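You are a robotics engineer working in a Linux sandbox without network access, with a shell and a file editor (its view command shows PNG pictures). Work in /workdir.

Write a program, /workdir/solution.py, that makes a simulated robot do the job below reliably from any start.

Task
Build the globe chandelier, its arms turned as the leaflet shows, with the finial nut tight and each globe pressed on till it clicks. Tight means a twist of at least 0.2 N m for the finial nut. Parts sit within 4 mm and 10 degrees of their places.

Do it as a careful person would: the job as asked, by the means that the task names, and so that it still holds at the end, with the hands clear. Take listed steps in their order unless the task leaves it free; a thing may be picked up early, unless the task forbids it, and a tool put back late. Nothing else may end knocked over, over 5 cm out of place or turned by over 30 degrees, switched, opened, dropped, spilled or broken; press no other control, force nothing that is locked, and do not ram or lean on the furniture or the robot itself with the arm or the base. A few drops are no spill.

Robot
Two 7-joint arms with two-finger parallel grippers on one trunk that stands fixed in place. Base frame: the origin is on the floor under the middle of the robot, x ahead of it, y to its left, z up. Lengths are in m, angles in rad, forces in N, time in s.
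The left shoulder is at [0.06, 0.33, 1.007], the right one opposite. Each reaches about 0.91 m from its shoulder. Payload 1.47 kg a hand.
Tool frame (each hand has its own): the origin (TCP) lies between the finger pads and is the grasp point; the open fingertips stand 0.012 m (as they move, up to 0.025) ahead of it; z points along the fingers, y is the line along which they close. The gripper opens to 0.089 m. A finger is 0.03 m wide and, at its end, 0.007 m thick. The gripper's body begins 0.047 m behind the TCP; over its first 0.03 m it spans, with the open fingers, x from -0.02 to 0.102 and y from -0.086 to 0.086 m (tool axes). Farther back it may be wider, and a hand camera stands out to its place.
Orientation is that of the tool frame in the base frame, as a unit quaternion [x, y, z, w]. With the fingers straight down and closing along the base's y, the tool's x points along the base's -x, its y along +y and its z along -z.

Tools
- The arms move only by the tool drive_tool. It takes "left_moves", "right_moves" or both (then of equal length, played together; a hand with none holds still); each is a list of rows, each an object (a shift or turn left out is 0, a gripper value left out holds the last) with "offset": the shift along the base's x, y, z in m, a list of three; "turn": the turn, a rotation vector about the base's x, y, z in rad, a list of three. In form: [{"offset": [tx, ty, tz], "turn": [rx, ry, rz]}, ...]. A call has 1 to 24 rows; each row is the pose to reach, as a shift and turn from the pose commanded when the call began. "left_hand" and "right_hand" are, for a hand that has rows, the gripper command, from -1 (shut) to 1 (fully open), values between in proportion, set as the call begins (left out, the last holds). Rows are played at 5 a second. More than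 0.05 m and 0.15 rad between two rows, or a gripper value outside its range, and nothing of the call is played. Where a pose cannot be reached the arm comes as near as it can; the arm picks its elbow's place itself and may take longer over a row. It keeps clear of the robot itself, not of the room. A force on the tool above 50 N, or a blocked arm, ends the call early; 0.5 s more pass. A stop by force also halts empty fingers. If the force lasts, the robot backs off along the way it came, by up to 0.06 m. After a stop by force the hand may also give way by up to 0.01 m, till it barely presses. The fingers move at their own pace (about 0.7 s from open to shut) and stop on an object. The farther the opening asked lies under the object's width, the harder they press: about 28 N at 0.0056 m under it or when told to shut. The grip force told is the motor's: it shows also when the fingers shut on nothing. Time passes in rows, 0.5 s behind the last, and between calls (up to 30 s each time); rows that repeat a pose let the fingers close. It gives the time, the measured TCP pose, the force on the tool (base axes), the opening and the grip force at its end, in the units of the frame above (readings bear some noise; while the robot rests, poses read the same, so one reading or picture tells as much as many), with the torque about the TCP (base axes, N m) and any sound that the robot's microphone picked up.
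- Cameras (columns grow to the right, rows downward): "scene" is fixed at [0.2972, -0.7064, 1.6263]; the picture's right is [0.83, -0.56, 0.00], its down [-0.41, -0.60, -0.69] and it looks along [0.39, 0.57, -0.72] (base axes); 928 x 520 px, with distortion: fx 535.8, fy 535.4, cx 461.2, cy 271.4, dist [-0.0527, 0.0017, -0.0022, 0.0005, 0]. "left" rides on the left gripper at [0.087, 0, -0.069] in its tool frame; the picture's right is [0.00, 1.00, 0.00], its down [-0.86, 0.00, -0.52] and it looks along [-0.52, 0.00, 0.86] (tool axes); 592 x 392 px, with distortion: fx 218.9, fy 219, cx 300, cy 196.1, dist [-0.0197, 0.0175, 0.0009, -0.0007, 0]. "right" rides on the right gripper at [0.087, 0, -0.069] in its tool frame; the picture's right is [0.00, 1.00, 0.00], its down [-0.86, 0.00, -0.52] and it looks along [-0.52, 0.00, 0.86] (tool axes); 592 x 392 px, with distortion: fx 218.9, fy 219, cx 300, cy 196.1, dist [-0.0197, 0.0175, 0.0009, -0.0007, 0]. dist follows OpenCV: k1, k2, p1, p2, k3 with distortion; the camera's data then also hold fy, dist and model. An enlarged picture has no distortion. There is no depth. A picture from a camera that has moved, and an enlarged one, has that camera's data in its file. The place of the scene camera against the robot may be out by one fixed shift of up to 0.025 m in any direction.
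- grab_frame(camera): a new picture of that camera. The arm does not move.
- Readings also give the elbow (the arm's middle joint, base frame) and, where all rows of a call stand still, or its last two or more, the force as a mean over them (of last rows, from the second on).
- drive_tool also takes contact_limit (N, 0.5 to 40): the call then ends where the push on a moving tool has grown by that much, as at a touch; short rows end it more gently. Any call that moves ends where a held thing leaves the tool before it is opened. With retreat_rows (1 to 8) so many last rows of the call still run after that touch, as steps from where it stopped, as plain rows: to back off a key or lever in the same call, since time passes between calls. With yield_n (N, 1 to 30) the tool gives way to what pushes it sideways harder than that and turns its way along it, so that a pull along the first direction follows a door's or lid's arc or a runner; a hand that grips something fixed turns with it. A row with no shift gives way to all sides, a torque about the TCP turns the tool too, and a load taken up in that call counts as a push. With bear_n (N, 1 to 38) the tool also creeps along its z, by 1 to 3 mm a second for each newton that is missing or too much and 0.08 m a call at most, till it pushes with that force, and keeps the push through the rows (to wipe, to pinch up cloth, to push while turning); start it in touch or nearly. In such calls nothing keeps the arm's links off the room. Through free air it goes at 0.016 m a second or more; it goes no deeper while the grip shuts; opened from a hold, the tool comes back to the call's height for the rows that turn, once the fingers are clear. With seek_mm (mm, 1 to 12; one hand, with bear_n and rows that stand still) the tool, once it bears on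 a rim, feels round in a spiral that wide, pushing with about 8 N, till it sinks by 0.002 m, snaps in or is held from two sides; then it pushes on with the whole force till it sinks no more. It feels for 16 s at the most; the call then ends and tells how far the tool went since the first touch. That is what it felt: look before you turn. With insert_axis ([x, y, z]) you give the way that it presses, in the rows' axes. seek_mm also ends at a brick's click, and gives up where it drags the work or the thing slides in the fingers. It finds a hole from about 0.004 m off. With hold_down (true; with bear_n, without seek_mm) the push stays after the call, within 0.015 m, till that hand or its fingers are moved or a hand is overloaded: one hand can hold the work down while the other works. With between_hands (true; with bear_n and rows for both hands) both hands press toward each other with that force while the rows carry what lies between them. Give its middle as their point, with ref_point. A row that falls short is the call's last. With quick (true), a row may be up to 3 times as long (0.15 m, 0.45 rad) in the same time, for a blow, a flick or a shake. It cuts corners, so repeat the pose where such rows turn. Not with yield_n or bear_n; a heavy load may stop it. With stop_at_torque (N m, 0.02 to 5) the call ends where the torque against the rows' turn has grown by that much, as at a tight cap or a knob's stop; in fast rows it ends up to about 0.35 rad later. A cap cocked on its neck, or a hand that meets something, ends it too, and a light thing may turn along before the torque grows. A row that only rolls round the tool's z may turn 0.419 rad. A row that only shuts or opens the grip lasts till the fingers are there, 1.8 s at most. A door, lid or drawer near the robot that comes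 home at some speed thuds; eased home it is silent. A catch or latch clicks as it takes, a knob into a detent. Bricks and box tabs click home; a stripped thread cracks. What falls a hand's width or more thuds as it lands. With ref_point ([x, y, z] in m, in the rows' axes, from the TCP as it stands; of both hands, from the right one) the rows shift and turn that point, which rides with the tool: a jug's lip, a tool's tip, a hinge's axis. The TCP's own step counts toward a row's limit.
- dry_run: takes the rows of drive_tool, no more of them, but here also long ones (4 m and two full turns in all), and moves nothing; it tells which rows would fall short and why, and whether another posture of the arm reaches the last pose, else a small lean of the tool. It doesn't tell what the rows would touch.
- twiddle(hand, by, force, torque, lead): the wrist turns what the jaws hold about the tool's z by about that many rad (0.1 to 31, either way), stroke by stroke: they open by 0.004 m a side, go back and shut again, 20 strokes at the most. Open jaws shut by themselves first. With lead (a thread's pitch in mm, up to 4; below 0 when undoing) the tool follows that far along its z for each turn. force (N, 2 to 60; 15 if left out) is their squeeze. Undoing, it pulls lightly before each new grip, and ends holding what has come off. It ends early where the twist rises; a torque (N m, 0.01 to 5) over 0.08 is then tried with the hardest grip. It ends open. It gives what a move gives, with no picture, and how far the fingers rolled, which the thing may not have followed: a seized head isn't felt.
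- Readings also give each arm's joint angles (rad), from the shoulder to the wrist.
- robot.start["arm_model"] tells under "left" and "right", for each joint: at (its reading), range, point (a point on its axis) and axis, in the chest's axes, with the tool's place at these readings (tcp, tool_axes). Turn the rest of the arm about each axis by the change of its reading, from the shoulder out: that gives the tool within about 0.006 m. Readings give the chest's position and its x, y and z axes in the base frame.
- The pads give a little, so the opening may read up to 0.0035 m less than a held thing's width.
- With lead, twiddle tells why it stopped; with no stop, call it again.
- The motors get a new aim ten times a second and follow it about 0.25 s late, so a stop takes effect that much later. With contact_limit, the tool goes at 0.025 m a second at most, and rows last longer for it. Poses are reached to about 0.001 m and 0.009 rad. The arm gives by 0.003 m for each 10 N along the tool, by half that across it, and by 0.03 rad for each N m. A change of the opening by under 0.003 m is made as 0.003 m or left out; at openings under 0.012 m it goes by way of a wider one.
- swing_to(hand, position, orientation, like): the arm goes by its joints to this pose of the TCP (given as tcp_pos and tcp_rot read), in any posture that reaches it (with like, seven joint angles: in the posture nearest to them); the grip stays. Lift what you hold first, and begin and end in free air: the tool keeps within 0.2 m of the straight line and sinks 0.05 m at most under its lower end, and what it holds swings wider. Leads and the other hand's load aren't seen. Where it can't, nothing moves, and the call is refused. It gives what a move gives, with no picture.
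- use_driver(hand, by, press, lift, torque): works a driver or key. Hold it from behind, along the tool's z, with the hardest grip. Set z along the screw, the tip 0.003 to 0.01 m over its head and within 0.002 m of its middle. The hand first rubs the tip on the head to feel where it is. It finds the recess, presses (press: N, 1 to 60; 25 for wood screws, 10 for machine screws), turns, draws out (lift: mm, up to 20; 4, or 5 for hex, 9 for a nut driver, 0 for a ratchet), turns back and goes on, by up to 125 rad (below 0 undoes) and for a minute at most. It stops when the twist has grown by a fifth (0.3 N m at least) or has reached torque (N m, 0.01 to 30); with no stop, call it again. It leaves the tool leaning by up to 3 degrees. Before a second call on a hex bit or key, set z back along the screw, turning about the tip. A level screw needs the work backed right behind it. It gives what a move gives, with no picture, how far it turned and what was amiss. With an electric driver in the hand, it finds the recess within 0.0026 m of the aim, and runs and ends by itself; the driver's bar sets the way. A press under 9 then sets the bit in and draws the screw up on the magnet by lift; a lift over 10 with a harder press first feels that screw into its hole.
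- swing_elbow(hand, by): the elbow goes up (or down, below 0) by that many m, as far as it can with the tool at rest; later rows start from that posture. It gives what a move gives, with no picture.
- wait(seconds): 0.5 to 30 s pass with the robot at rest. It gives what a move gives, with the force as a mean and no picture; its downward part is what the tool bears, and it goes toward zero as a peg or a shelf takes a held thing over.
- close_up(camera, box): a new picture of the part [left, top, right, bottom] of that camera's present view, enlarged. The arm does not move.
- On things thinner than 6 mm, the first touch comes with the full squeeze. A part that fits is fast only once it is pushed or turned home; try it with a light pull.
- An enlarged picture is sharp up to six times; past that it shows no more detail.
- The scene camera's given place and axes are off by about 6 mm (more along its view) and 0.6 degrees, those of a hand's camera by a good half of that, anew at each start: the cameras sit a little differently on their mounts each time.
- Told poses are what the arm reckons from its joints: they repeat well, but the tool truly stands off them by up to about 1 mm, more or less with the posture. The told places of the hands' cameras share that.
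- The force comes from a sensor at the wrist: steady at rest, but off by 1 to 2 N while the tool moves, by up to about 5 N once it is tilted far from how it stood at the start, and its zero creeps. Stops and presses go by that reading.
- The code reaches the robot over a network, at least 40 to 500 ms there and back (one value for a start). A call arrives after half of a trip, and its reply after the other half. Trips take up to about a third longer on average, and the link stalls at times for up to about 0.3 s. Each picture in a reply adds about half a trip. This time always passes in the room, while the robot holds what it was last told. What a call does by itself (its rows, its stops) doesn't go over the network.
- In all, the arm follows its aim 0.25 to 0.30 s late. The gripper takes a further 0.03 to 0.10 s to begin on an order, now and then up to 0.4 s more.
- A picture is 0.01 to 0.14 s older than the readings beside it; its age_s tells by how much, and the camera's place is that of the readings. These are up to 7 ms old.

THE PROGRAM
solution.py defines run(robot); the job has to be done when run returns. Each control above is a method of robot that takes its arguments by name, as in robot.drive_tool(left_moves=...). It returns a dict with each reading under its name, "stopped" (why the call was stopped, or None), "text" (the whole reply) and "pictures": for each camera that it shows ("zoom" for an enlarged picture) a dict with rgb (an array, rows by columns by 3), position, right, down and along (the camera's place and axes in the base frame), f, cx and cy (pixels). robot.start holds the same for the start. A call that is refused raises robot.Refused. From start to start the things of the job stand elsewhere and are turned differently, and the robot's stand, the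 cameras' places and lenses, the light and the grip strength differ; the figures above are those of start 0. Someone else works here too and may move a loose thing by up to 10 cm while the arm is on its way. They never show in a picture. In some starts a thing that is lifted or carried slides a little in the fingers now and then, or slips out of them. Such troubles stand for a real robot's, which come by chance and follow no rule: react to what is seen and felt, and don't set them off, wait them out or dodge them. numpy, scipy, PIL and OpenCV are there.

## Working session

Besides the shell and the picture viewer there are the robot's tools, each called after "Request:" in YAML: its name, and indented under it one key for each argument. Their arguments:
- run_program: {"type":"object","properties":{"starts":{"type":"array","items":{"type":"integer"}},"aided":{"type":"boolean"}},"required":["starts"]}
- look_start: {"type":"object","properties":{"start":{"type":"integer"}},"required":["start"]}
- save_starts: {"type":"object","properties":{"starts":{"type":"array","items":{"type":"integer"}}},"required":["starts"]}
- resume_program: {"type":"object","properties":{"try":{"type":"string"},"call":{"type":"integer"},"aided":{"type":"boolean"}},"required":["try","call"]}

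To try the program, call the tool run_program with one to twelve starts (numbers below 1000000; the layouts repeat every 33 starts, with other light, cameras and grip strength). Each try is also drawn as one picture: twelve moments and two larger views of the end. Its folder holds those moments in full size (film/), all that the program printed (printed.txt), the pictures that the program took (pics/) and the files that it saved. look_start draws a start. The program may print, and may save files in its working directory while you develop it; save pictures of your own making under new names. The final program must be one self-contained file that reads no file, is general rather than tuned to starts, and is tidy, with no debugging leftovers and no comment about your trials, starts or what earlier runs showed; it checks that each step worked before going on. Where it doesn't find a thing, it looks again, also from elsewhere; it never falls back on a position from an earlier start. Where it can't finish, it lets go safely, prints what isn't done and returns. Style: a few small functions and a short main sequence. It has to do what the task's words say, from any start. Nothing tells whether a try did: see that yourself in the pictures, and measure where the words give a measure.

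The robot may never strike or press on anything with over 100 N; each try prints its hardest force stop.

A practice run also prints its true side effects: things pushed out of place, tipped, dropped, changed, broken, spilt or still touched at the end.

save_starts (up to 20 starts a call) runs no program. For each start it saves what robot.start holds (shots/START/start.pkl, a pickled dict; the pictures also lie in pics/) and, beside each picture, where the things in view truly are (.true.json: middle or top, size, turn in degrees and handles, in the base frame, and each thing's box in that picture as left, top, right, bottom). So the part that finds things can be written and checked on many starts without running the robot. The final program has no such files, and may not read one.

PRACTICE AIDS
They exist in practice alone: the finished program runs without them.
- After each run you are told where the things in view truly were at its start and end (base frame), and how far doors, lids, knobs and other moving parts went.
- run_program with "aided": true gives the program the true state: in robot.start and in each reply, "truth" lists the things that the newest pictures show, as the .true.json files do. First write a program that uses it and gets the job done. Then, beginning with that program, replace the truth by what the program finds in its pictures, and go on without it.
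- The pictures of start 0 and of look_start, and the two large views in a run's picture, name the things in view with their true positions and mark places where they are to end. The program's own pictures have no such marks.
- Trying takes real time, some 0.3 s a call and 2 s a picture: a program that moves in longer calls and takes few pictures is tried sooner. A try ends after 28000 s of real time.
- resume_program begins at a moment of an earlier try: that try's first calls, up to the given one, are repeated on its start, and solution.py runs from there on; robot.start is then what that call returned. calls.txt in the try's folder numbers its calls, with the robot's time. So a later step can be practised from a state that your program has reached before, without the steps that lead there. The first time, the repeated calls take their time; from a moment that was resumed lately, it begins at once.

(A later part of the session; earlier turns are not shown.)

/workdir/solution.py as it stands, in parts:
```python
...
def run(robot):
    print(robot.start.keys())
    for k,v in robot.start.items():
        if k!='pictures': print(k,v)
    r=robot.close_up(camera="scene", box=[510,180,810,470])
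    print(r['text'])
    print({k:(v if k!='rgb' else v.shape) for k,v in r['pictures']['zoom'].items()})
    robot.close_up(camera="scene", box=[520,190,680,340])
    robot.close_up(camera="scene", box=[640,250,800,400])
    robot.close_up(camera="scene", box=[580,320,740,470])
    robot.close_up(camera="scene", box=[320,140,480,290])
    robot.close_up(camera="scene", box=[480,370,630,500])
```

View /workdir/runs/002_start0/pics/001_zoom.png

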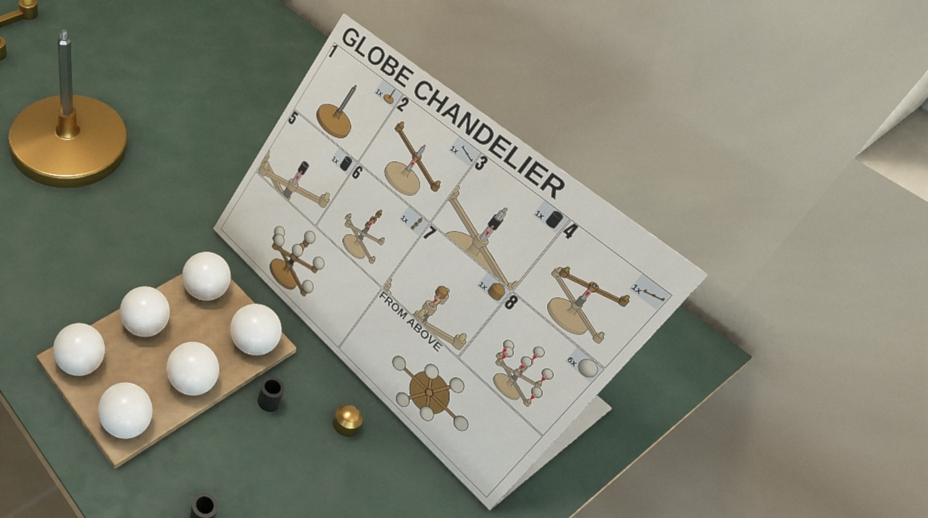

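View /workdir/runs/002_start0/pics/004_zoom.png

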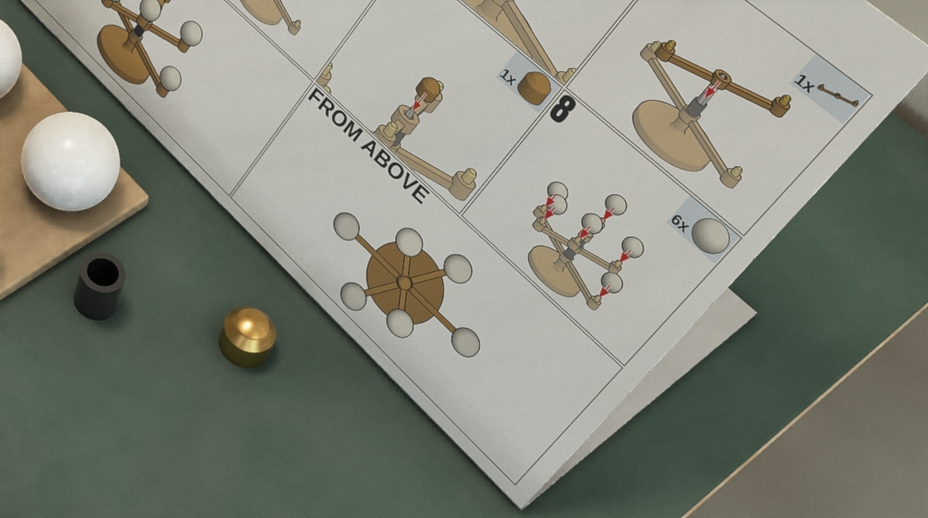

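View /workdir/runs/002_start0/pics/005_zoom.png

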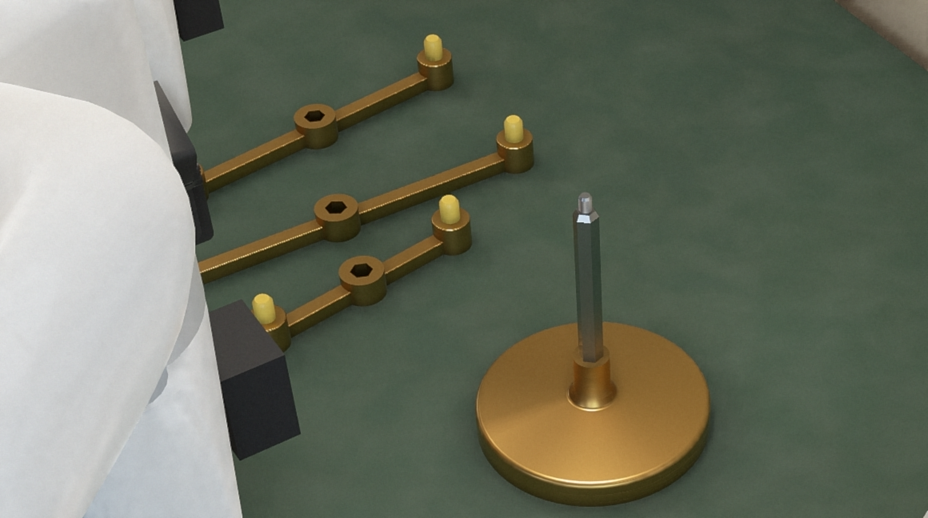

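View /workdir/runs/002_start0/film.png

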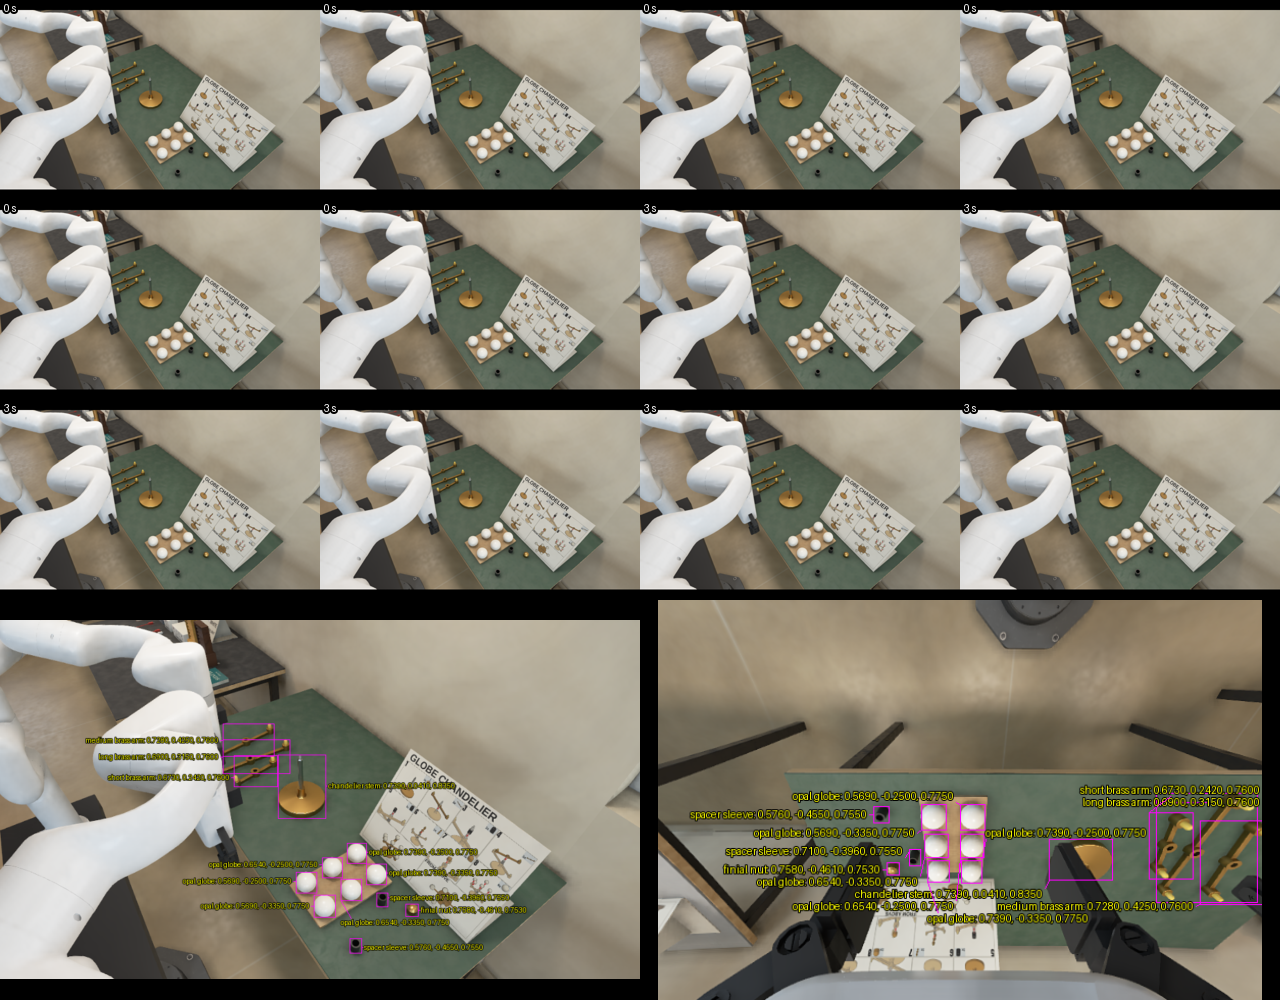

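```bash
cd /workdir; cat > /tmp/m.py <<'E'
import pickle, json, numpy as np, cv2
for g in range(0,20,6):
    ims=[]
    for s in range(g,min(g+6,20)):
        d=pickle.load(open(f'shots/{s}/start.pkl','rb'))
        im=cv2.cvtColor(d['pictures']['scene']['rgb'],cv2.COLOR_RGB2BGR).copy()
        cv2.putText(im,str(s),(10,30),0,1,(0,0,255),2)
        ims.append(im)
    while len(ims)<6: ims.append(np.zeros_like(ims[0]))
    cv2.imwrite(f'/tmp/sc{g}.png',np.vstack([np.hstack(ims[i:i+2]) for i in (0,2,4)]))
for s in range(20):
    d=pickle.load(open(f'shots/{s}/start.pkl','rb'))
    T={}
    for c in ('scene','left','right'):
        for t in json.load(open(f'shots/{s}/pics/000_{c}.true.json'))['things']:
            T[(t['name'],tuple(t['centre']))]=t
    p=d['pictures']['scene']
    print(s,'cam',p['position'],p['along'],p['f'],p['rgb'].shape,'L',d['left_tcp_pos'],'R',d['right_tcp_pos'],d['chest position'], d['pictures']['left']['f'],d['pictures']['left']['rgb'].shape)
    for t in T.values():
        if 'globe' not in t['name']: print('    ',t['name'],t['centre'],t['size'],t['yaw'],t['foot_top_z'])
    print('    ',[t['centre'] for t in T.values() if 'globe' in t['name']],[t['size'] for t in T.values() if 'globe' in t['name']][0])
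E
python3 /tmp/m.py
```

```text
0 cam [ 0.2972 -0.7064  1.6263] [ 0.3865  0.5706 -0.7246] 535.8 (520, 928, 3) L [0.5004, 0.0959, 1.0105] R [0.3776, -0.2676, 1.0977] [0.0001, 0.0, 1.0071] 218.9 (392, 592, 3)
     chandelier stem [0.739, 0.041, 0.835] [0.156, 0.156, 0.19] -73.0 [0.74, 0.93]
     long brass arm [0.69, 0.315, 0.76] [0.328, 0.033, 0.041] -2.0 [0.74, 0.781]
     spacer sleeve [0.576, -0.455, 0.755] [0.024, 0.024, 0.03] -101.0 [0.74, 0.77]
     medium brass arm [0.728, 0.425, 0.76] [0.258, 0.033, 0.041] 7.0 [0.74, 0.781]
     spacer sleeve [0.71, -0.396, 0.755] [0.024, 0.024, 0.03] -92.0 [0.74, 0.77]
     short brass arm [0.673, 0.242, 0.76] [0.188, 0.033, 0.041] 8.0 [0.74, 0.781]
     finial nut [0.758, -0.461, 0.753] [0.027, 0.027, 0.026] -103.0 [0.74, 0.766]
     [[0.569, -0.25, 0.775], [0.654, -0.25, 0.775], [0.739, -0.25, 0.775], [0.569, -0.335, 0.775], [0.654, -0.335, 0.775], [0.739, -0.335, 0.775]] [0.053, 0.053, 0.051]
1 cam [ 0.1889 -0.6868  1.4292] [ 0.505   0.5576 -0.6588] 689.6 (520, 928, 3) L [0.4362, 0.1551, 0.9965] R [0.5173, -0.3301, 1.0313] [0.0, -0.0, 1.007] 218.9 (392, 592, 3)
     chandelier stem [0.674, -0.006, 0.835] [0.156, 0.156, 0.19] -57.0 [0.74, 0.93]
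     long brass arm [0.706, 0.303, 0.76] [0.328, 0.033, 0.041] -5.0 [0.74, 0.781]
     spacer sleeve [0.586, -0.406, 0.755] [0.024, 0.024, 0.03] -86.0 [0.74, 0.77]
     medium brass arm [0.686, 0.415, 0.76] [0.258, 0.033, 0.041] -11.0 [0.74, 0.781]
     spacer sleeve [0.651, -0.431, 0.755] [0.024, 0.024, 0.03] -60.0 [0.74, 0.77]
     short brass arm [0.696, 0.204, 0.76] [0.188, 0.033, 0.041] -3.0 [0.74, 0.781]
     finial nut [0.726, -0.423, 0.753] [0.027, 0.027, 0.026] -87.0 [0.74, 0.766]
     [[0.569, -0.25, 0.775], [0.654, -0.25, 0.775], [0.739, -0.25, 0.775], [0.569, -0.335, 0.775], [0.654, -0.335, 0.775], [0.739, -0.337, 0.775]] [0.053, 0.053, 0.051]
2 cam [ 0.2164 -0.8479  1.8331] [ 0.3758  0.5738 -0.7277] 675.4 (520, 928, 3) L [0.4468, 0.1189, 1.0132] R [0.5873, -0.3101, 0.9949] [0.0002, 0.0, 1.007] 218.9 (392, 592, 3)
     chandelier stem [0.7, -0.043, 0.835] [0.156, 0.156, 0.19] -89.0 [0.74, 0.93]
     long brass arm [0.749, 0.302, 0.76] [0.328, 0.033, 0.041] 3.0 [0.74, 0.781]
     spacer sleeve [0.537, -0.406, 0.755] [0.024, 0.024, 0.03] -80.0 [0.74, 0.77]
     medium brass arm [0.697, 0.417, 0.76] [0.258, 0.033, 0.041] 11.0 [0.74, 0.781]
     spacer sleeve [0.603, -0.448, 0.755] [0.024, 0.024, 0.03] -90.0 [0.74, 0.77]
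     short brass arm [0.748, 0.165, 0.76] [0.188, 0.033, 0.041] 2.0 [0.74, 0.781]
     finial nut [0.726, -0.449, 0.753] [0.027, 0.027, 0.026] -64.0 [0.74, 0.766]
     leaflet [0.917, -0.273, 0.873] [0.42, 0.193, 0.265] -88.0 [0.74, 1.005]
     [[0.569, -0.25, 0.775], [0.654, -0.25, 0.775], [0.739, -0.25, 0.775], [0.569, -0.335, 0.775], [0.654, -0.335, 0.775], [0.739, -0.335, 0.775]] [0.053, 0.053, 0.051]
3 cam [ 0.4844 -0.9683  1.5423] [ 0.2058  0.7615 -0.6146] 606.6 (520, 928, 3) L [0.4442, 0.1298, 1.0072] R [0.3006, -0.6505, 1.089] [-0.0002, -0.0, 1.007] 218.9 (392, 592, 3)
     chandelier stem [0.673, -0.019, 0.835] [0.156, 0.156, 0.19] -83.0 [0.74, 0.93]
     long brass arm [0.754, 0.291, 0.76] [0.328, 0.033, 0.041] 1.0 [0.74, 0.781]
     spacer sleeve [0.592, -0.413, 0.755] [0.024, 0.024, 0.03] -116.0 [0.74, 0.77]
     medium brass arm [0.666, 0.382, 0.76] [0.258, 0.033, 0.041] 18.0 [0.74, 0.781]
     spacer sleeve [0.72, -0.427, 0.755] [0.024, 0.024, 0.03] -92.0 [0.74, 0.77]
     short brass arm [0.739, 0.149, 0.76] [0.188, 0.033, 0.041] -32.0 [0.74, 0.781]
     finial nut [0.766, -0.453, 0.753] [0.027, 0.027, 0.026] -105.0 [0.74, 0.766]
     [[0.57, -0.249, 0.775], [0.654, -0.25, 0.775], [0.739, -0.25, 0.775], [0.569, -0.337, 0.775], [0.654, -0.335, 0.775], [0.738, -0.337, 0.775]] [0.053, 0.053, 0.051]
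4 cam [ 0.3508 -0.4852  1.6924] [ 0.3676  0.4045 -0.8374] 528.6 (520, 928, 3) L [0.4411, 0.1405, 1.0332] R [0.3854, -0.2561, 1.0935] [-0.0001, 0.0, 1.007] 218.9 (392, 592, 3)
     chandelier stem [0.694, 0.026, 0.835] [0.156, 0.156, 0.19] -72.0 [0.74, 0.93]
     long brass arm [0.752, 0.324, 0.76] [0.328, 0.033, 0.041] -1.0 [0.74, 0.781]
     spacer sleeve [0.571, -0.409, 0.755] [0.024, 0.024, 0.03] -77.0 [0.74, 0.77]
     medium brass arm [0.656, 0.418, 0.76] [0.258, 0.033, 0.041] 16.0 [0.74, 0.781]
     spacer sleeve [0.645, -0.401, 0.755] [0.024, 0.024, 0.03] -95.0 [0.74, 0.77]
     short brass arm [0.763, 0.199, 0.76] [0.188, 0.033, 0.041] 14.0 [0.74, 0.781]
     finial nut [0.727, -0.427, 0.753] [0.027, 0.027, 0.026] -67.0 [0.74, 0.766]
     [[0.569, -0.25, 0.775], [0.654, -0.249, 0.775], [0.739, -0.25, 0.775], [0.569, -0.335, 0.775], [0.654, -0.335, 0.775], [0.739, -0.335, 0.775]] [0.053, 0.053, 0.051]
5 cam [ 0.3428 -0.6365  1.8167] [ 0.3456  0.4424 -0.8276] 563.6 (520, 928, 3) L [0.4443, 0.1293, 1.0586] R [0.3088, -0.6439, 1.0891] [0.0, -0.0, 1.007] 218.9 (392, 592, 3)
     chandelier stem [0.737, 0.005, 0.835] [0.156, 0.156, 0.19] -77.0 [0.74, 0.93]
     long brass arm [0.754, 0.306, 0.76] [0.328, 0.033, 0.041] -1.0 [0.74, 0.781]
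     spacer sleeve [0.549, -0.448, 0.755] [0.024, 0.024, 0.03] -65.0 [0.74, 0.77]
     medium brass arm [0.668, 0.429, 0.76] [0.258, 0.033, 0.041] 22.0 [0.74, 0.781]
     spacer sleeve [0.729, -0.403, 0.755] [0.024, 0.024, 0.03] -81.0 [0.74, 0.77]
     short brass arm [0.677, 0.204, 0.76] [0.188, 0.033, 0.041] -16.0 [0.74, 0.781]
     finial nut [0.736, -0.461, 0.753] [0.027, 0.027, 0.026] -88.0 [0.74, 0.766]
     [[0.569, -0.25, 0.775], [0.654, -0.25, 0.775], [0.739, -0.25, 0.775], [0.569, -0.335, 0.775], [0.654, -0.335, 0.775], [0.739, -0.335, 0.775]] [0.053, 0.053, 0.051]
6 cam [ 0.4616 -0.5542  1.7005] [ 0.2808  0.4582 -0.8434] 511.9 (520, 928, 3) L [0.4393, 0.1446, 1.0279] R [0.3781, -0.2667, 1.0761] [0.0, -0.0, 1.007] 218.9 (392, 592, 3)
     chandelier stem [0.709, -0.031, 0.835] [0.156, 0.156, 0.19] -84.0 [0.74, 0.93]
     long brass arm [0.689, 0.302, 0.76] [0.328, 0.033, 0.041] -3.0 [0.74, 0.781]
     spacer sleeve [0.704, -0.473, 0.755] [0.024, 0.024, 0.03] -70.0 [0.74, 0.77]
     medium brass arm [0.633, 0.391, 0.76] [0.258, 0.033, 0.041] 14.0 [0.74, 0.781]
     spacer sleeve [0.651, -0.46, 0.755] [0.024, 0.024, 0.03] -85.0 [0.74, 0.77]
     short brass arm [0.603, 0.182, 0.76] [0.188, 0.033, 0.041] -9.0 [0.74, 0.781]
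     finial nut [0.825, -0.329, 0.753] [0.027, 0.027, 0.026] -99.0 [0.74, 0.766]
     [[0.569, -0.25, 0.775], [0.654, -0.25, 0.775], [0.739, -0.25, 0.775], [0.569, -0.335, 0.775], [0.654, -0.335, 0.775], [0.739, -0.335, 0.775]] [0.053, 0.053, 0.051]
7 cam [0.3603 0.892  1.8942] [ 0.2431 -0.5896 -0.7702] 687.9 (520, 928, 3) L [0.3715, 0.124, 1.0824] R [0.3146, -0.6393, 1.0467] [-0.0001, -0.0, 1.0071] 218.9 (392, 592, 3)
     chandelier stem [0.7, 0.038, 0.835] [0.156, 0.156, 0.19] -102.0 [0.74, 0.93]
     long brass arm [0.697, 0.312, 0.76] [0.328, 0.033, 0.041] 4.0 [0.74, 0.781]
     spacer sleeve [0.582, -0.442, 0.755] [0.024, 0.024, 0.03] -81.0 [0.74, 0.77]
     medium brass arm [0.661, 0.413, 0.76] [0.258, 0.033, 0.041] -12.0 [0.74, 0.781]
     spacer sleeve [0.665, -0.412, 0.755] [0.024, 0.024, 0.03] -59.0 [0.74, 0.77]
     short brass arm [0.707, 0.227, 0.76] [0.188, 0.033, 0.041] 12.0 [0.74, 0.781]
     finial nut [0.738, -0.427, 0.753] [0.027, 0.027, 0.026] -117.0 [0.74, 0.766]
     [[0.569, -0.25, 0.775], [0.654, -0.25, 0.775], [0.739, -0.25, 0.775], [0.569, -0.335, 0.775], [0.654, -0.335, 0.775], [0.739, -0.335, 0.775]] [0.053, 0.053, 0.051]
8 cam [ 0.24   -0.8586  1.9513] [ 0.3782  0.5236 -0.7634] 689.6 (520, 928, 3) L [0.436, 0.1557, 1.0703] R [0.4339, -0.3077, 1.0078] [0.0, -0.0001, 1.007] 218.9 (392, 592, 3)
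     chandelier stem [0.749, 0.024, 0.835] [0.156, 0.156, 0.19] -99.0 [0.74, 0.93]
     long brass arm [0.69, 0.315, 0.76] [0.328, 0.033, 0.041] -2.0 [0.74, 0.781]
     spacer sleeve [0.574, -0.417, 0.755] [0.024, 0.024, 0.03] -75.0 [0.74, 0.77]
     medium brass arm [0.721, 0.409, 0.76] [0.258, 0.033, 0.041] 6.0 [0.74, 0.781]
     spacer sleeve [0.665, -0.438, 0.755] [0.024, 0.024, 0.03] -115.0 [0.74, 0.77]
     short brass arm [0.735, 0.211, 0.76] [0.188, 0.033, 0.041] 20.0 [0.74, 0.781]
     finial nut [0.737, -0.427, 0.753] [0.027, 0.027, 0.026] -53.0 [0.74, 0.766]
     [[0.569, -0.25, 0.775], [0.654, -0.25, 0.775], [0.739, -0.25, 0.775], [0.569, -0.335, 0.775], [0.654, -0.335, 0.775], [0.739, -0.335, 0.775]] [0.053, 0.053, 0.051]
9 cam [ 0.4102 -0.8295  1.4501] [ 0.3288  0.7114 -0.6212] 536.2 (520, 928, 3) L [0.4455, 0.1258, 1.0459] R [0.4646, -0.2691, 0.9932] [-0.0001, -0.0, 1.0069] 218.9 (392, 592, 3)
     chandelier stem [0.682, 0.025, 0.835] [0.156, 0.156, 0.19] -83.0 [0.74, 0.93]
     long brass arm [0.699, 0.305, 0.76] [0.328, 0.033, 0.041] 5.0 [0.74, 0.781]
     spacer sleeve [0.567, -0.441, 0.755] [0.024, 0.024, 0.03] -61.0 [0.74, 0.77]
     medium brass arm [0.641, 0.409, 0.76] [0.258, 0.033, 0.041] 3.0 [0.74, 0.781]
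     spacer sleeve [0.715, -0.439, 0.755] [0.024, 0.024, 0.03] -66.0 [0.74, 0.77]
     short brass arm [0.734, 0.228, 0.76] [0.188, 0.033, 0.041] 4.0 [0.74, 0.781]
     finial nut [0.77, -0.443, 0.753] [0.027, 0.027, 0.026] -79.0 [0.74, 0.766]
     [[0.569, -0.25, 0.775], [0.654, -0.25, 0.775], [0.739, -0.25, 0.775], [0.569, -0.335, 0.775], [0.654, -0.335, 0.775], [0.739, -0.335, 0.775]] [0.053, 0.053, 0.051]
10 cam [ 0.3323 -0.5653  1.7028] [ 0.3555  0.4539 -0.8171] 516.3 (520, 928, 3) L [0.3717, 0.1237, 1.0837] R [0.4049, -0.2761, 1.0683] [0.0, 0.0001, 1.0071] 218.9 (392, 592, 3)
     chandelier stem [0.685, 0.001, 0.835] [0.156, 0.156, 0.19] -126.0 [0.74, 0.93]
     long brass arm [0.685, 0.318, 0.76] [0.328, 0.033, 0.041] 1.0 [0.74, 0.781]
     spacer sleeve [0.547, -0.439, 0.755] [0.024, 0.024, 0.03] -71.0 [0.74, 0.77]
     medium brass arm [0.697, 0.399, 0.76] [0.258, 0.033, 0.041] 3.0 [0.74, 0.781]
     spacer sleeve [0.688, -0.46, 0.755] [0.024, 0.024, 0.03] -123.0 [0.74, 0.77]
     short brass arm [0.641, 0.222, 0.76] [0.188, 0.033, 0.041] -26.0 [0.74, 0.781]
     finial nut [0.812, -0.411, 0.753] [0.027, 0.027, 0.026] -58.0 [0.74, 0.766]
     [[0.569, -0.25, 0.775], [0.654, -0.25, 0.775], [0.739, -0.25, 0.775], [0.569, -0.334, 0.775], [0.654, -0.335, 0.775], [0.739, -0.335, 0.775]] [0.053, 0.053, 0.051]
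11 cam [ 0.3851 -0.9092  1.5442] [ 0.2572  0.7302 -0.6329] 575.6 (520, 928, 3) L [0.4467, 0.1215, 1.0298] R [0.3133, -0.6406, 1.0633] [-0.0001, 0.0, 1.0071] 218.9 (392, 592, 3)
     chandelier stem [0.731, 0.024, 0.835] [0.156, 0.156, 0.19] -114.0 [0.74, 0.93]
     long brass arm [0.664, 0.327, 0.76] [0.328, 0.033, 0.041] 1.0 [0.74, 0.781]
     spacer sleeve [0.562, -0.464, 0.755] [0.024, 0.024, 0.03] -70.0 [0.74, 0.77]
     medium brass arm [0.676, 0.395, 0.76] [0.258, 0.033, 0.041] -3.0 [0.74, 0.781]
     spacer sleeve [0.771, -0.405, 0.755] [0.024, 0.024, 0.03] -84.0 [0.74, 0.77]
     short brass arm [0.707, 0.209, 0.76] [0.188, 0.033, 0.041] 13.0 [0.74, 0.781]
     finial nut [0.695, -0.407, 0.753] [0.027, 0.027, 0.026] -88.0 [0.74, 0.766]
     [[0.569, -0.25, 0.775], [0.654, -0.25, 0.775], [0.739, -0.25, 0.775], [0.569, -0.335, 0.775], [0.654, -0.335, 0.775], [0.739, -0.335, 0.775]] [0.053, 0.053, 0.051]
12 cam [ 0.6046 -0.9569  1.5569] [-0.0125  0.763  -0.6463] 548.8 (520, 928, 3) L [0.3702, 0.1282, 1.0776] R [0.31, -0.6424, 1.0535] [-0.0, -0.0001, 1.007] 218.9 (392, 592, 3)
     chandelier stem [0.762, 0.006, 0.835] [0.156, 0.156, 0.19] -99.0 [0.74, 0.93]
     long brass arm [0.73, 0.31, 0.76] [0.328, 0.033, 0.041] 1.0 [0.74, 0.781]
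     spacer sleeve [0.617, -0.472, 0.755] [0.024, 0.024, 0.03] -79.0 [0.74, 0.77]
     medium brass arm [0.743, 0.413, 0.76] [0.258, 0.033, 0.041] 5.0 [0.74, 0.781]
     spacer sleeve [0.689, -0.468, 0.755] [0.024, 0.024, 0.03] -107.0 [0.74, 0.77]
     short brass arm [0.603, 0.158, 0.76] [0.188, 0.033, 0.041] 18.0 [0.74, 0.781]
     finial nut [0.756, -0.45, 0.753] [0.027, 0.027, 0.026] -98.0 [0.74, 0.766]
     [[0.569, -0.25, 0.775], [0.654, -0.25, 0.775], [0.739, -0.25, 0.775], [0.569, -0.335, 0.775], [0.654, -0.335, 0.775], [0.739, -0.335, 0.775]] [0.053, 0.053, 0.051]
13 cam [ 0.1676 -0.7144  1.6502] [ 0.5154  0.522  -0.6797] 642.8 (520, 928, 3) L [0.4384, 0.1481, 0.9897] R [0.3163, -0.6376, 0.9872] [-0.0001, -0.0001, 1.0069] 218.9 (392, 592, 3)
     chandelier stem [0.705, 0.043, 0.835] [0.156, 0.156, 0.19] -83.0 [0.74, 0.93]
     long brass arm [0.682, 0.301, 0.76] [0.328, 0.033, 0.041] -4.0 [0.74, 0.781]
     spacer sleeve [0.66, -0.475, 0.755] [0.024, 0.024, 0.03] -110.0 [0.74, 0.77]
     medium brass arm [0.755, 0.429, 0.76] [0.258, 0.033, 0.041] 32.0 [0.74, 0.781]
     spacer sleeve [0.597, -0.407, 0.755] [0.024, 0.024, 0.03] -99.0 [0.74, 0.77]
     short brass arm [0.71, 0.196, 0.76] [0.188, 0.033, 0.041] -12.0 [0.74, 0.781]
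     finial nut [0.817, -0.444, 0.753] [0.027, 0.027, 0.026] -109.0 [0.74, 0.766]
     [[0.567, -0.25, 0.775], [0.654, -0.25, 0.775], [0.739, -0.25, 0.775], [0.568, -0.334, 0.775], [0.654, -0.335, 0.775], [0.739, -0.335, 0.775]] [0.053, 0.053, 0.051]
14 cam [ 0.3769 -0.8622  1.4676] [ 0.2993  0.7434 -0.5981] 569.6 (520, 928, 3) L [0.3796, 0.0942, 1.0777] R [0.4857, -0.2766, 1.0296] [0.0002, -0.0001, 1.007] 218.9 (392, 592, 3)
     chandelier stem [0.69, -0.008, 0.835] [0.156, 0.156, 0.19] -103.0 [0.74, 0.93]
     long brass arm [0.73, 0.303, 0.76] [0.328, 0.033, 0.041] 0.0 [0.74, 0.781]
     spacer sleeve [0.53, -0.417, 0.755] [0.024, 0.024, 0.03] -117.0 [0.74, 0.77]
     medium brass arm [0.743, 0.413, 0.76] [0.258, 0.033, 0.041] 5.0 [0.74, 0.781]
     spacer sleeve [0.644, -0.423, 0.755] [0.024, 0.024, 0.03] -109.0 [0.74, 0.77]
     short brass arm [0.703, 0.136, 0.76] [0.188, 0.033, 0.041] 8.0 [0.74, 0.781]
     finial nut [0.716, -0.446, 0.753] [0.027, 0.027, 0.026] -90.0 [0.74, 0.766]
     [[0.569, -0.25, 0.775], [0.654, -0.25, 0.775], [0.739, -0.25, 0.775], [0.569, -0.335, 0.775], [0.654, -0.335, 0.775], [0.739, -0.335, 0.775]] [0.053, 0.053, 0.051]
15 cam [0.3928 0.7464 1.5567] [ 0.3328 -0.6186 -0.7118] 554.6 (520, 928, 3) L [0.3745, 0.1137, 1.0766] R [0.3986, -0.2346, 1.0743] [0.0001, 0.0001, 1.007] 218.9 (392, 592, 3)
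     chandelier stem [0.733, 0.046, 0.835] [0.156, 0.156, 0.19] -109.0 [0.74, 0.93]
     long brass arm [0.692, 0.318, 0.76] [0.328, 0.033, 0.041] -2.0 [0.74, 0.781]
     spacer sleeve [0.535, -0.417, 0.755] [0.024, 0.024, 0.03] -75.0 [0.74, 0.77]
     medium brass arm [0.734, 0.429, 0.76] [0.258, 0.033, 0.041] 25.0 [0.74, 0.781]
     spacer sleeve [0.586, -0.414, 0.755] [0.024, 0.024, 0.03] -62.0 [0.74, 0.77]
     short brass arm [0.691, 0.22, 0.76] [0.188, 0.033, 0.041] -9.0 [0.74, 0.781]
     finial nut [0.734, -0.422, 0.753] [0.027, 0.027, 0.026] -87.0 [0.74, 0.766]
     [[0.569, -0.25, 0.775], [0.654, -0.25, 0.775], [0.739, -0.25, 0.775], [0.569, -0.335, 0.775], [0.654, -0.335, 0.775], [0.739, -0.335, 0.775]] [0.053, 0.053, 0.051]
16 cam [ 0.4281 -0.6461  1.5763] [ 0.2571  0.6055 -0.7532] 488.8 (520, 928, 3) L [0.4356, 0.1576, 0.9918] R [0.3915, -0.2466, 1.0911] [-0.0002, -0.0001, 1.0069] 218.9 (392, 592, 3)
     chandelier stem [0.699, 0.023, 0.835] [0.156, 0.156, 0.19] -109.0 [0.74, 0.93]
     long brass arm [0.697, 0.329, 0.76] [0.328, 0.033, 0.041] 1.0 [0.74, 0.781]
     spacer sleeve [0.574, -0.415, 0.755] [0.024, 0.024, 0.03] -93.0 [0.74, 0.77]
     medium brass arm [0.632, 0.415, 0.76] [0.258, 0.033, 0.041] 0.0 [0.74, 0.781]
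     spacer sleeve [0.665, -0.44, 0.755] [0.024, 0.024, 0.03] -98.0 [0.74, 0.77]
     short brass arm [0.618, 0.243, 0.76] [0.188, 0.033, 0.041] 13.0 [0.74, 0.781]
     finial nut [0.795, -0.422, 0.753] [0.027, 0.027, 0.026] -62.0 [0.74, 0.766]
     [[0.569, -0.25, 0.775], [0.654, -0.25, 0.775], [0.739, -0.25, 0.775], [0.569, -0.335, 0.775], [0.654, -0.335, 0.775], [0.739, -0.335, 0.775]] [0.053, 0.053, 0.051]
17 cam [ 0.2179 -0.6444  1.7498] [ 0.417   0.4856 -0.7683] 628.5 (520, 928, 3) L [0.4484, 0.1133, 0.9898] R [0.3002, -0.6505, 1.0334] [-0.0001, 0.0001, 1.0069] 218.9 (392, 592, 3)
     chandelier stem [0.711, -0.037, 0.835] [0.156, 0.156, 0.19] -96.0 [0.74, 0.93]
     long brass arm [0.709, 0.313, 0.76] [0.328, 0.033, 0.041] -5.0 [0.74, 0.781]
     spacer sleeve [0.585, -0.429, 0.755] [0.024, 0.024, 0.03] -95.0 [0.74, 0.77]
     medium brass arm [0.641, 0.418, 0.76] [0.258, 0.033, 0.041] 13.0 [0.74, 0.781]
     spacer sleeve [0.702, -0.409, 0.755] [0.024, 0.024, 0.03] -94.0 [0.74, 0.77]
     short brass arm [0.68, 0.228, 0.76] [0.188, 0.033, 0.041] 8.0 [0.74, 0.781]
     finial nut [0.7, -0.457, 0.753] [0.027, 0.027, 0.026] -105.0 [0.74, 0.766]
     [[0.569, -0.25, 0.775], [0.654, -0.25, 0.775], [0.739, -0.25, 0.775], [0.569, -0.335, 0.775], [0.654, -0.335, 0.775], [0.739, -0.335, 0.775]] [0.053, 0.053, 0.051]
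18 cam [ 0.607  -0.9676  1.5249] [-0.0282  0.7795 -0.6257] 562.7 (520, 928, 3) L [0.3823, 0.0818, 1.0932] R [0.3126, -0.6408, 1.0319] [-0.0002, 0.0001, 1.007] 218.9 (392, 592, 3)
     chandelier stem [0.69, 0.025, 0.835] [0.156, 0.156, 0.19] -55.0 [0.74, 0.93]
     long brass arm [0.681, 0.301, 0.76] [0.328, 0.033, 0.041] 2.0 [0.74, 0.781]
     spacer sleeve [0.625, -0.46, 0.755] [0.024, 0.024, 0.03] -95.0 [0.74, 0.77]
     medium brass arm [0.785, 0.395, 0.76] [0.258, 0.033, 0.041] -4.0 [0.74, 0.781]
     spacer sleeve [0.669, -0.444, 0.755] [0.024, 0.024, 0.03] -99.0 [0.74, 0.77]
     short brass arm [0.66, 0.182, 0.76] [0.188, 0.033, 0.041] 4.0 [0.74, 0.781]
     finial nut [0.711, -0.417, 0.753] [0.027, 0.027, 0.026] -91.0 [0.74, 0.766]
     [[0.569, -0.25, 0.775], [0.654, -0.25, 0.775], [0.739, -0.25, 0.775], [0.569, -0.335, 0.775], [0.654, -0.335, 0.775], [0.739, -0.335, 0.775]] [0.053, 0.053, 0.051]
19 cam [ 0.3162 -0.7963  1.659 ] [ 0.3573  0.6069 -0.71  ] 568.5 (520, 928, 3) L [0.3783, 0.1003, 1.0821] R [0.3079, -0.6446, 1.0602] [-0.0, 0.0001, 1.007] 218.9 (392, 592, 3)
     chandelier stem [0.748, -0.014, 0.835] [0.156, 0.156, 0.19] -75.0 [0.74, 0.93]
     long brass arm [0.677, 0.312, 0.76] [0.328, 0.033, 0.041] -7.0 [0.74, 0.781]
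     spacer sleeve [0.665, -0.464, 0.755] [0.024, 0.024, 0.03] -74.0 [0.74, 0.77]
     medium brass arm [0.706, 0.414, 0.76] [0.258, 0.033, 0.041] 4.0 [0.74, 0.781]
     spacer sleeve [0.555, -0.44, 0.755] [0.024, 0.024, 0.03] -128.0 [0.74, 0.77]
     short brass arm [0.701, 0.183, 0.76] [0.188, 0.033, 0.041] -12.0 [0.74, 0.781]
     finial nut [0.711, -0.425, 0.753] [0.027, 0.027, 0.026] -85.0 [0.74, 0.766]
     [[0.569, -0.25, 0.775], [0.654, -0.25, 0.775], [0.739, -0.25, 0.775], [0.569, -0.335, 0.775], [0.654, -0.335, 0.775], [0.739, -0.335, 0.775]] [0.053, 0.053, 0.051]
```

View /tmp/sc0.png

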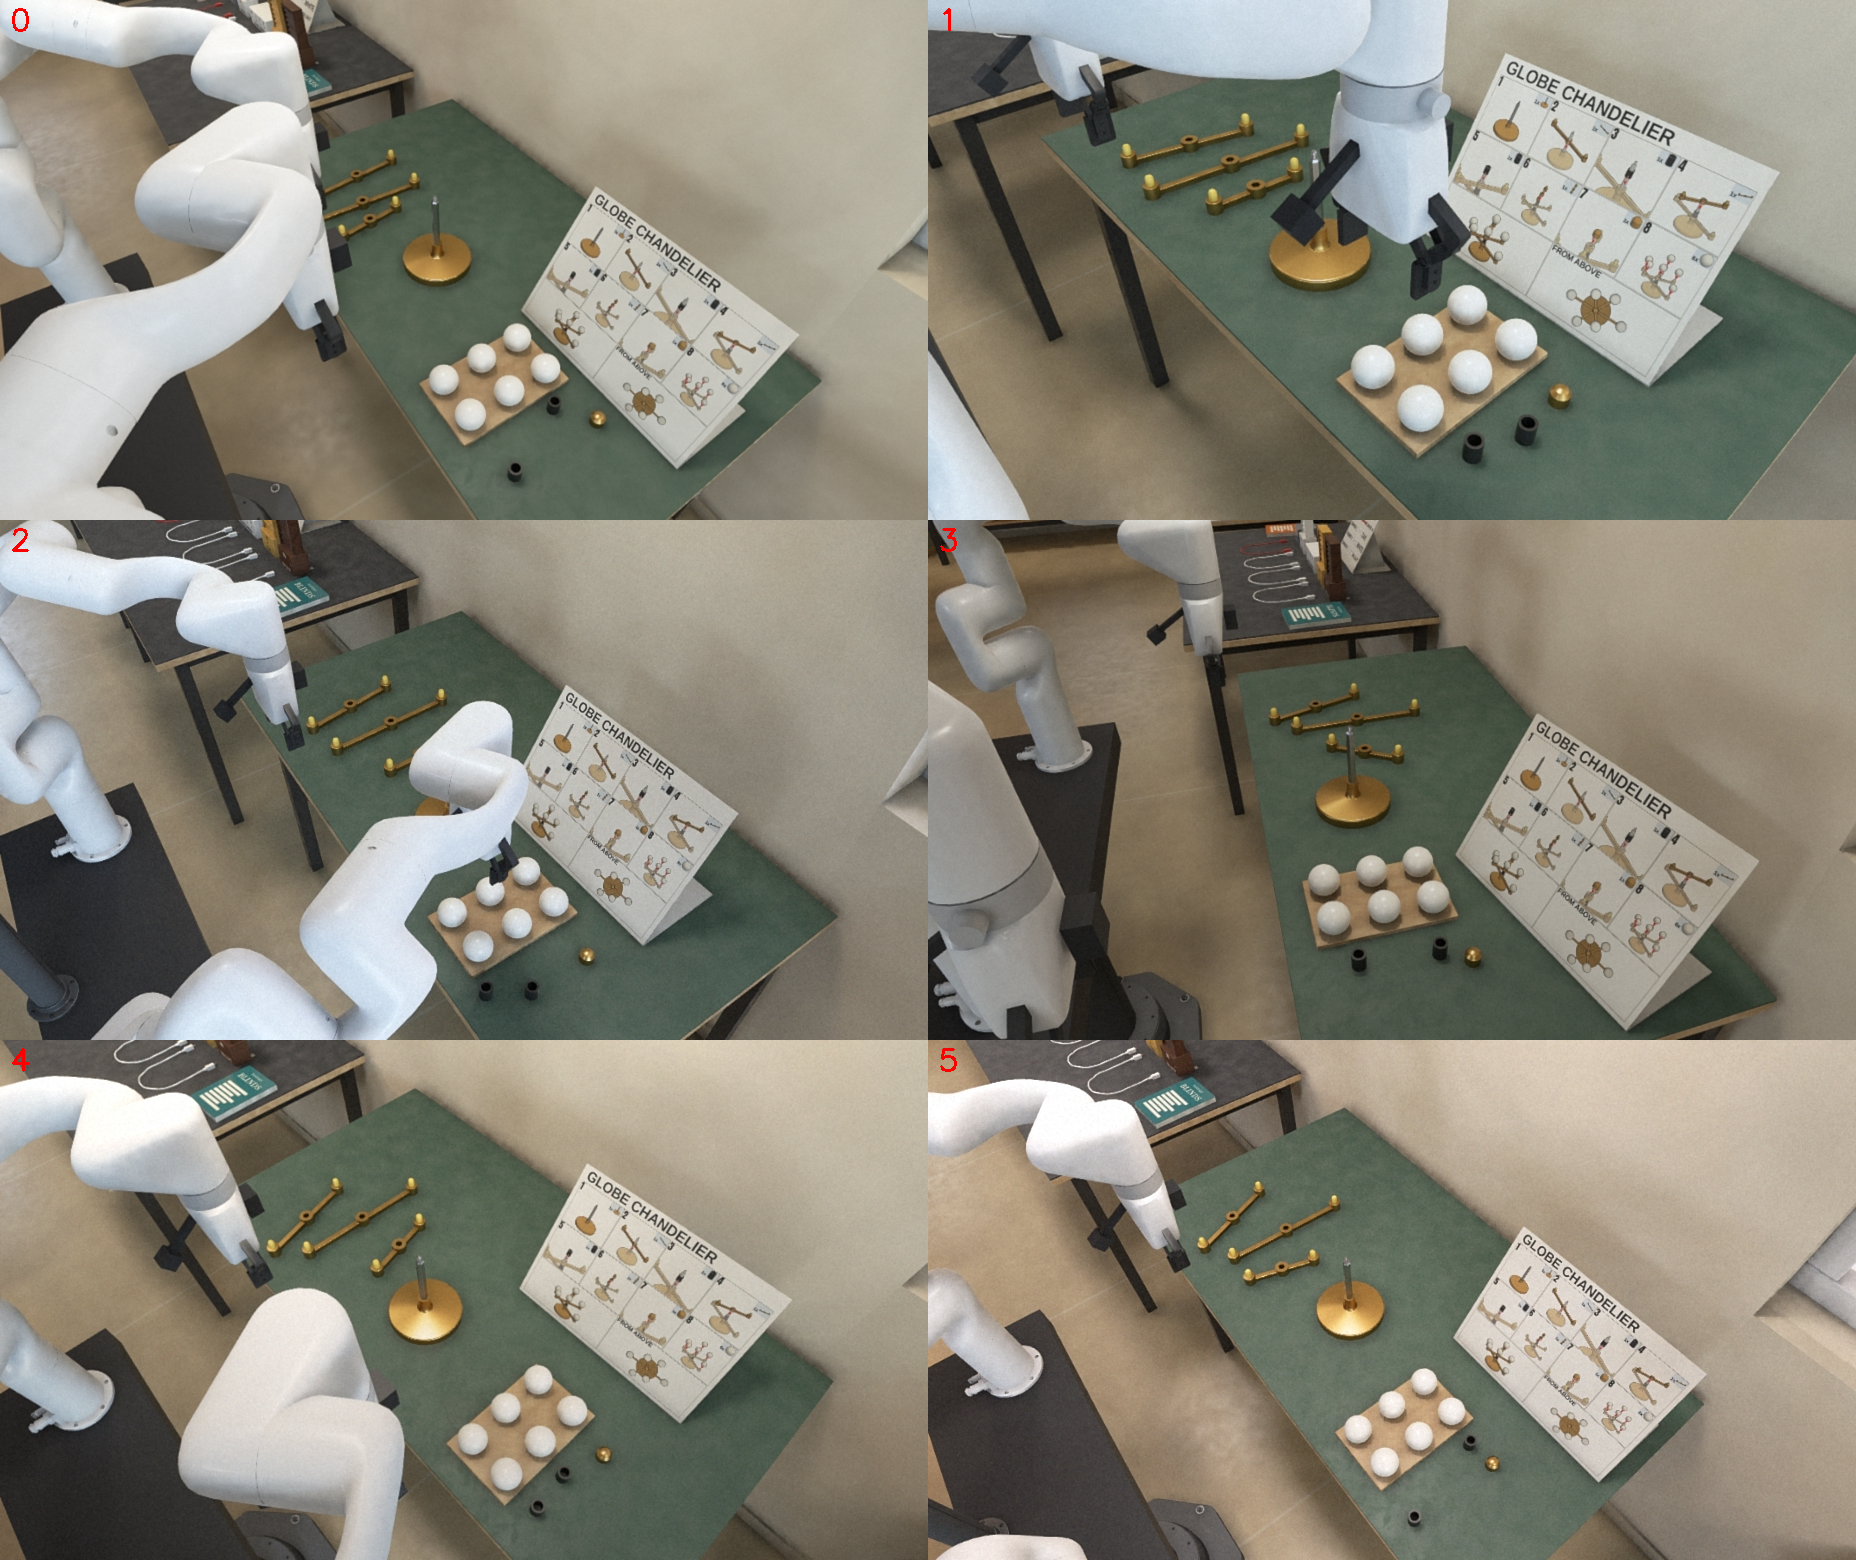

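```bash
cd /workdir; cat > /tmp/m2.py <<'E'
import pickle, json, numpy as np, cv2
outs=[]
for s in range(20):
    d=pickle.load(open(f'shots/{s}/start.pkl','rb'))
    p=d['pictures']['scene']
    if s==0: print({k:v for k,v in p.items() if k!='rgb'})
    for c in ('scene','left','right'):
        for t in json.load(open(f'shots/{s}/pics/000_{c}.true.json'))['things']:
            if t['name']=='leaflet': print(s,c,t)
    im=p['rgb']
    g=cv2.cvtColor(im,cv2.COLOR_RGB2BGR)
    # plane approx
    u,v=np.meshgrid(np.linspace(-0.28,0.28,460),np.linspace(0.34,-0.03,304))
    o=np.array([0.825,-0.273,0.74]); eu=np.array([0,-1,0]); ev=np.array([0.5,0,0.866])
    P=o+u[...,None]*eu+v[...,None]*ev-p['position']
    x=P@p['right']/(P@p['along']); y=P@p['down']/(P@p['along'])
    r2=x*x+y*y; k=1+p['dist'][0]*r2+p['dist'][1]*r2*r2
    o=cv2.remap(g,(x*k*p['f']+p['cx']).astype('f'),(y*k*p['f']+p['cy']).astype('f'),cv2.INTER_CUBIC)
    cv2.putText(o,str(s),(10,30),0,1,(0,0,255),2)
    outs.append(o)
cv2.imwrite('/tmp/leaf.png',np.vstack([np.hstack(outs[i:i+4]) for i in range(0,20,4)]))
E
python3 /tmp/m2.py
```

```text
{'position': array([ 0.2972, -0.7064,  1.6263]), 'right': array([ 0.828 , -0.5608,  0.    ]), 'down': array([-0.4063, -0.6   , -0.6891]), 'along': array([ 0.3865,  0.5706, -0.7246]), 'f': 535.8, 'cx': 461.2, 'cy': 271.4, 'fy': 535.4, 'dist': array([-0.0527,  0.0017, -0.0022,  0.0005,  0.    ]), 'model': 'radial', 'age_s': 0.037}
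2 scene {'name': 'leaflet', 'centre': [0.917, -0.273, 0.873], 'size': [0.42, 0.193, 0.265], 'yaw': -88.0, 'tilt': 0, 'foot_top_z': [0.74, 1.005], 'box': [514, 165, 738, 427]}
2 left {'name': 'leaflet', 'centre': [0.917, -0.273, 0.873], 'size': [0.42, 0.193, 0.265], 'yaw': -88.0, 'tilt': 0, 'foot_top_z': [0.74, 1.005], 'box': [-23, 285, 237, 411]}
2 right {'name': 'leaflet', 'centre': [0.917, -0.273, 0.873], 'size': [0.42, 0.193, 0.265], 'yaw': -88.0, 'tilt': 0, 'foot_top_z': [0.74, 1.005], 'box': [187, 249, 440, 396]}
```

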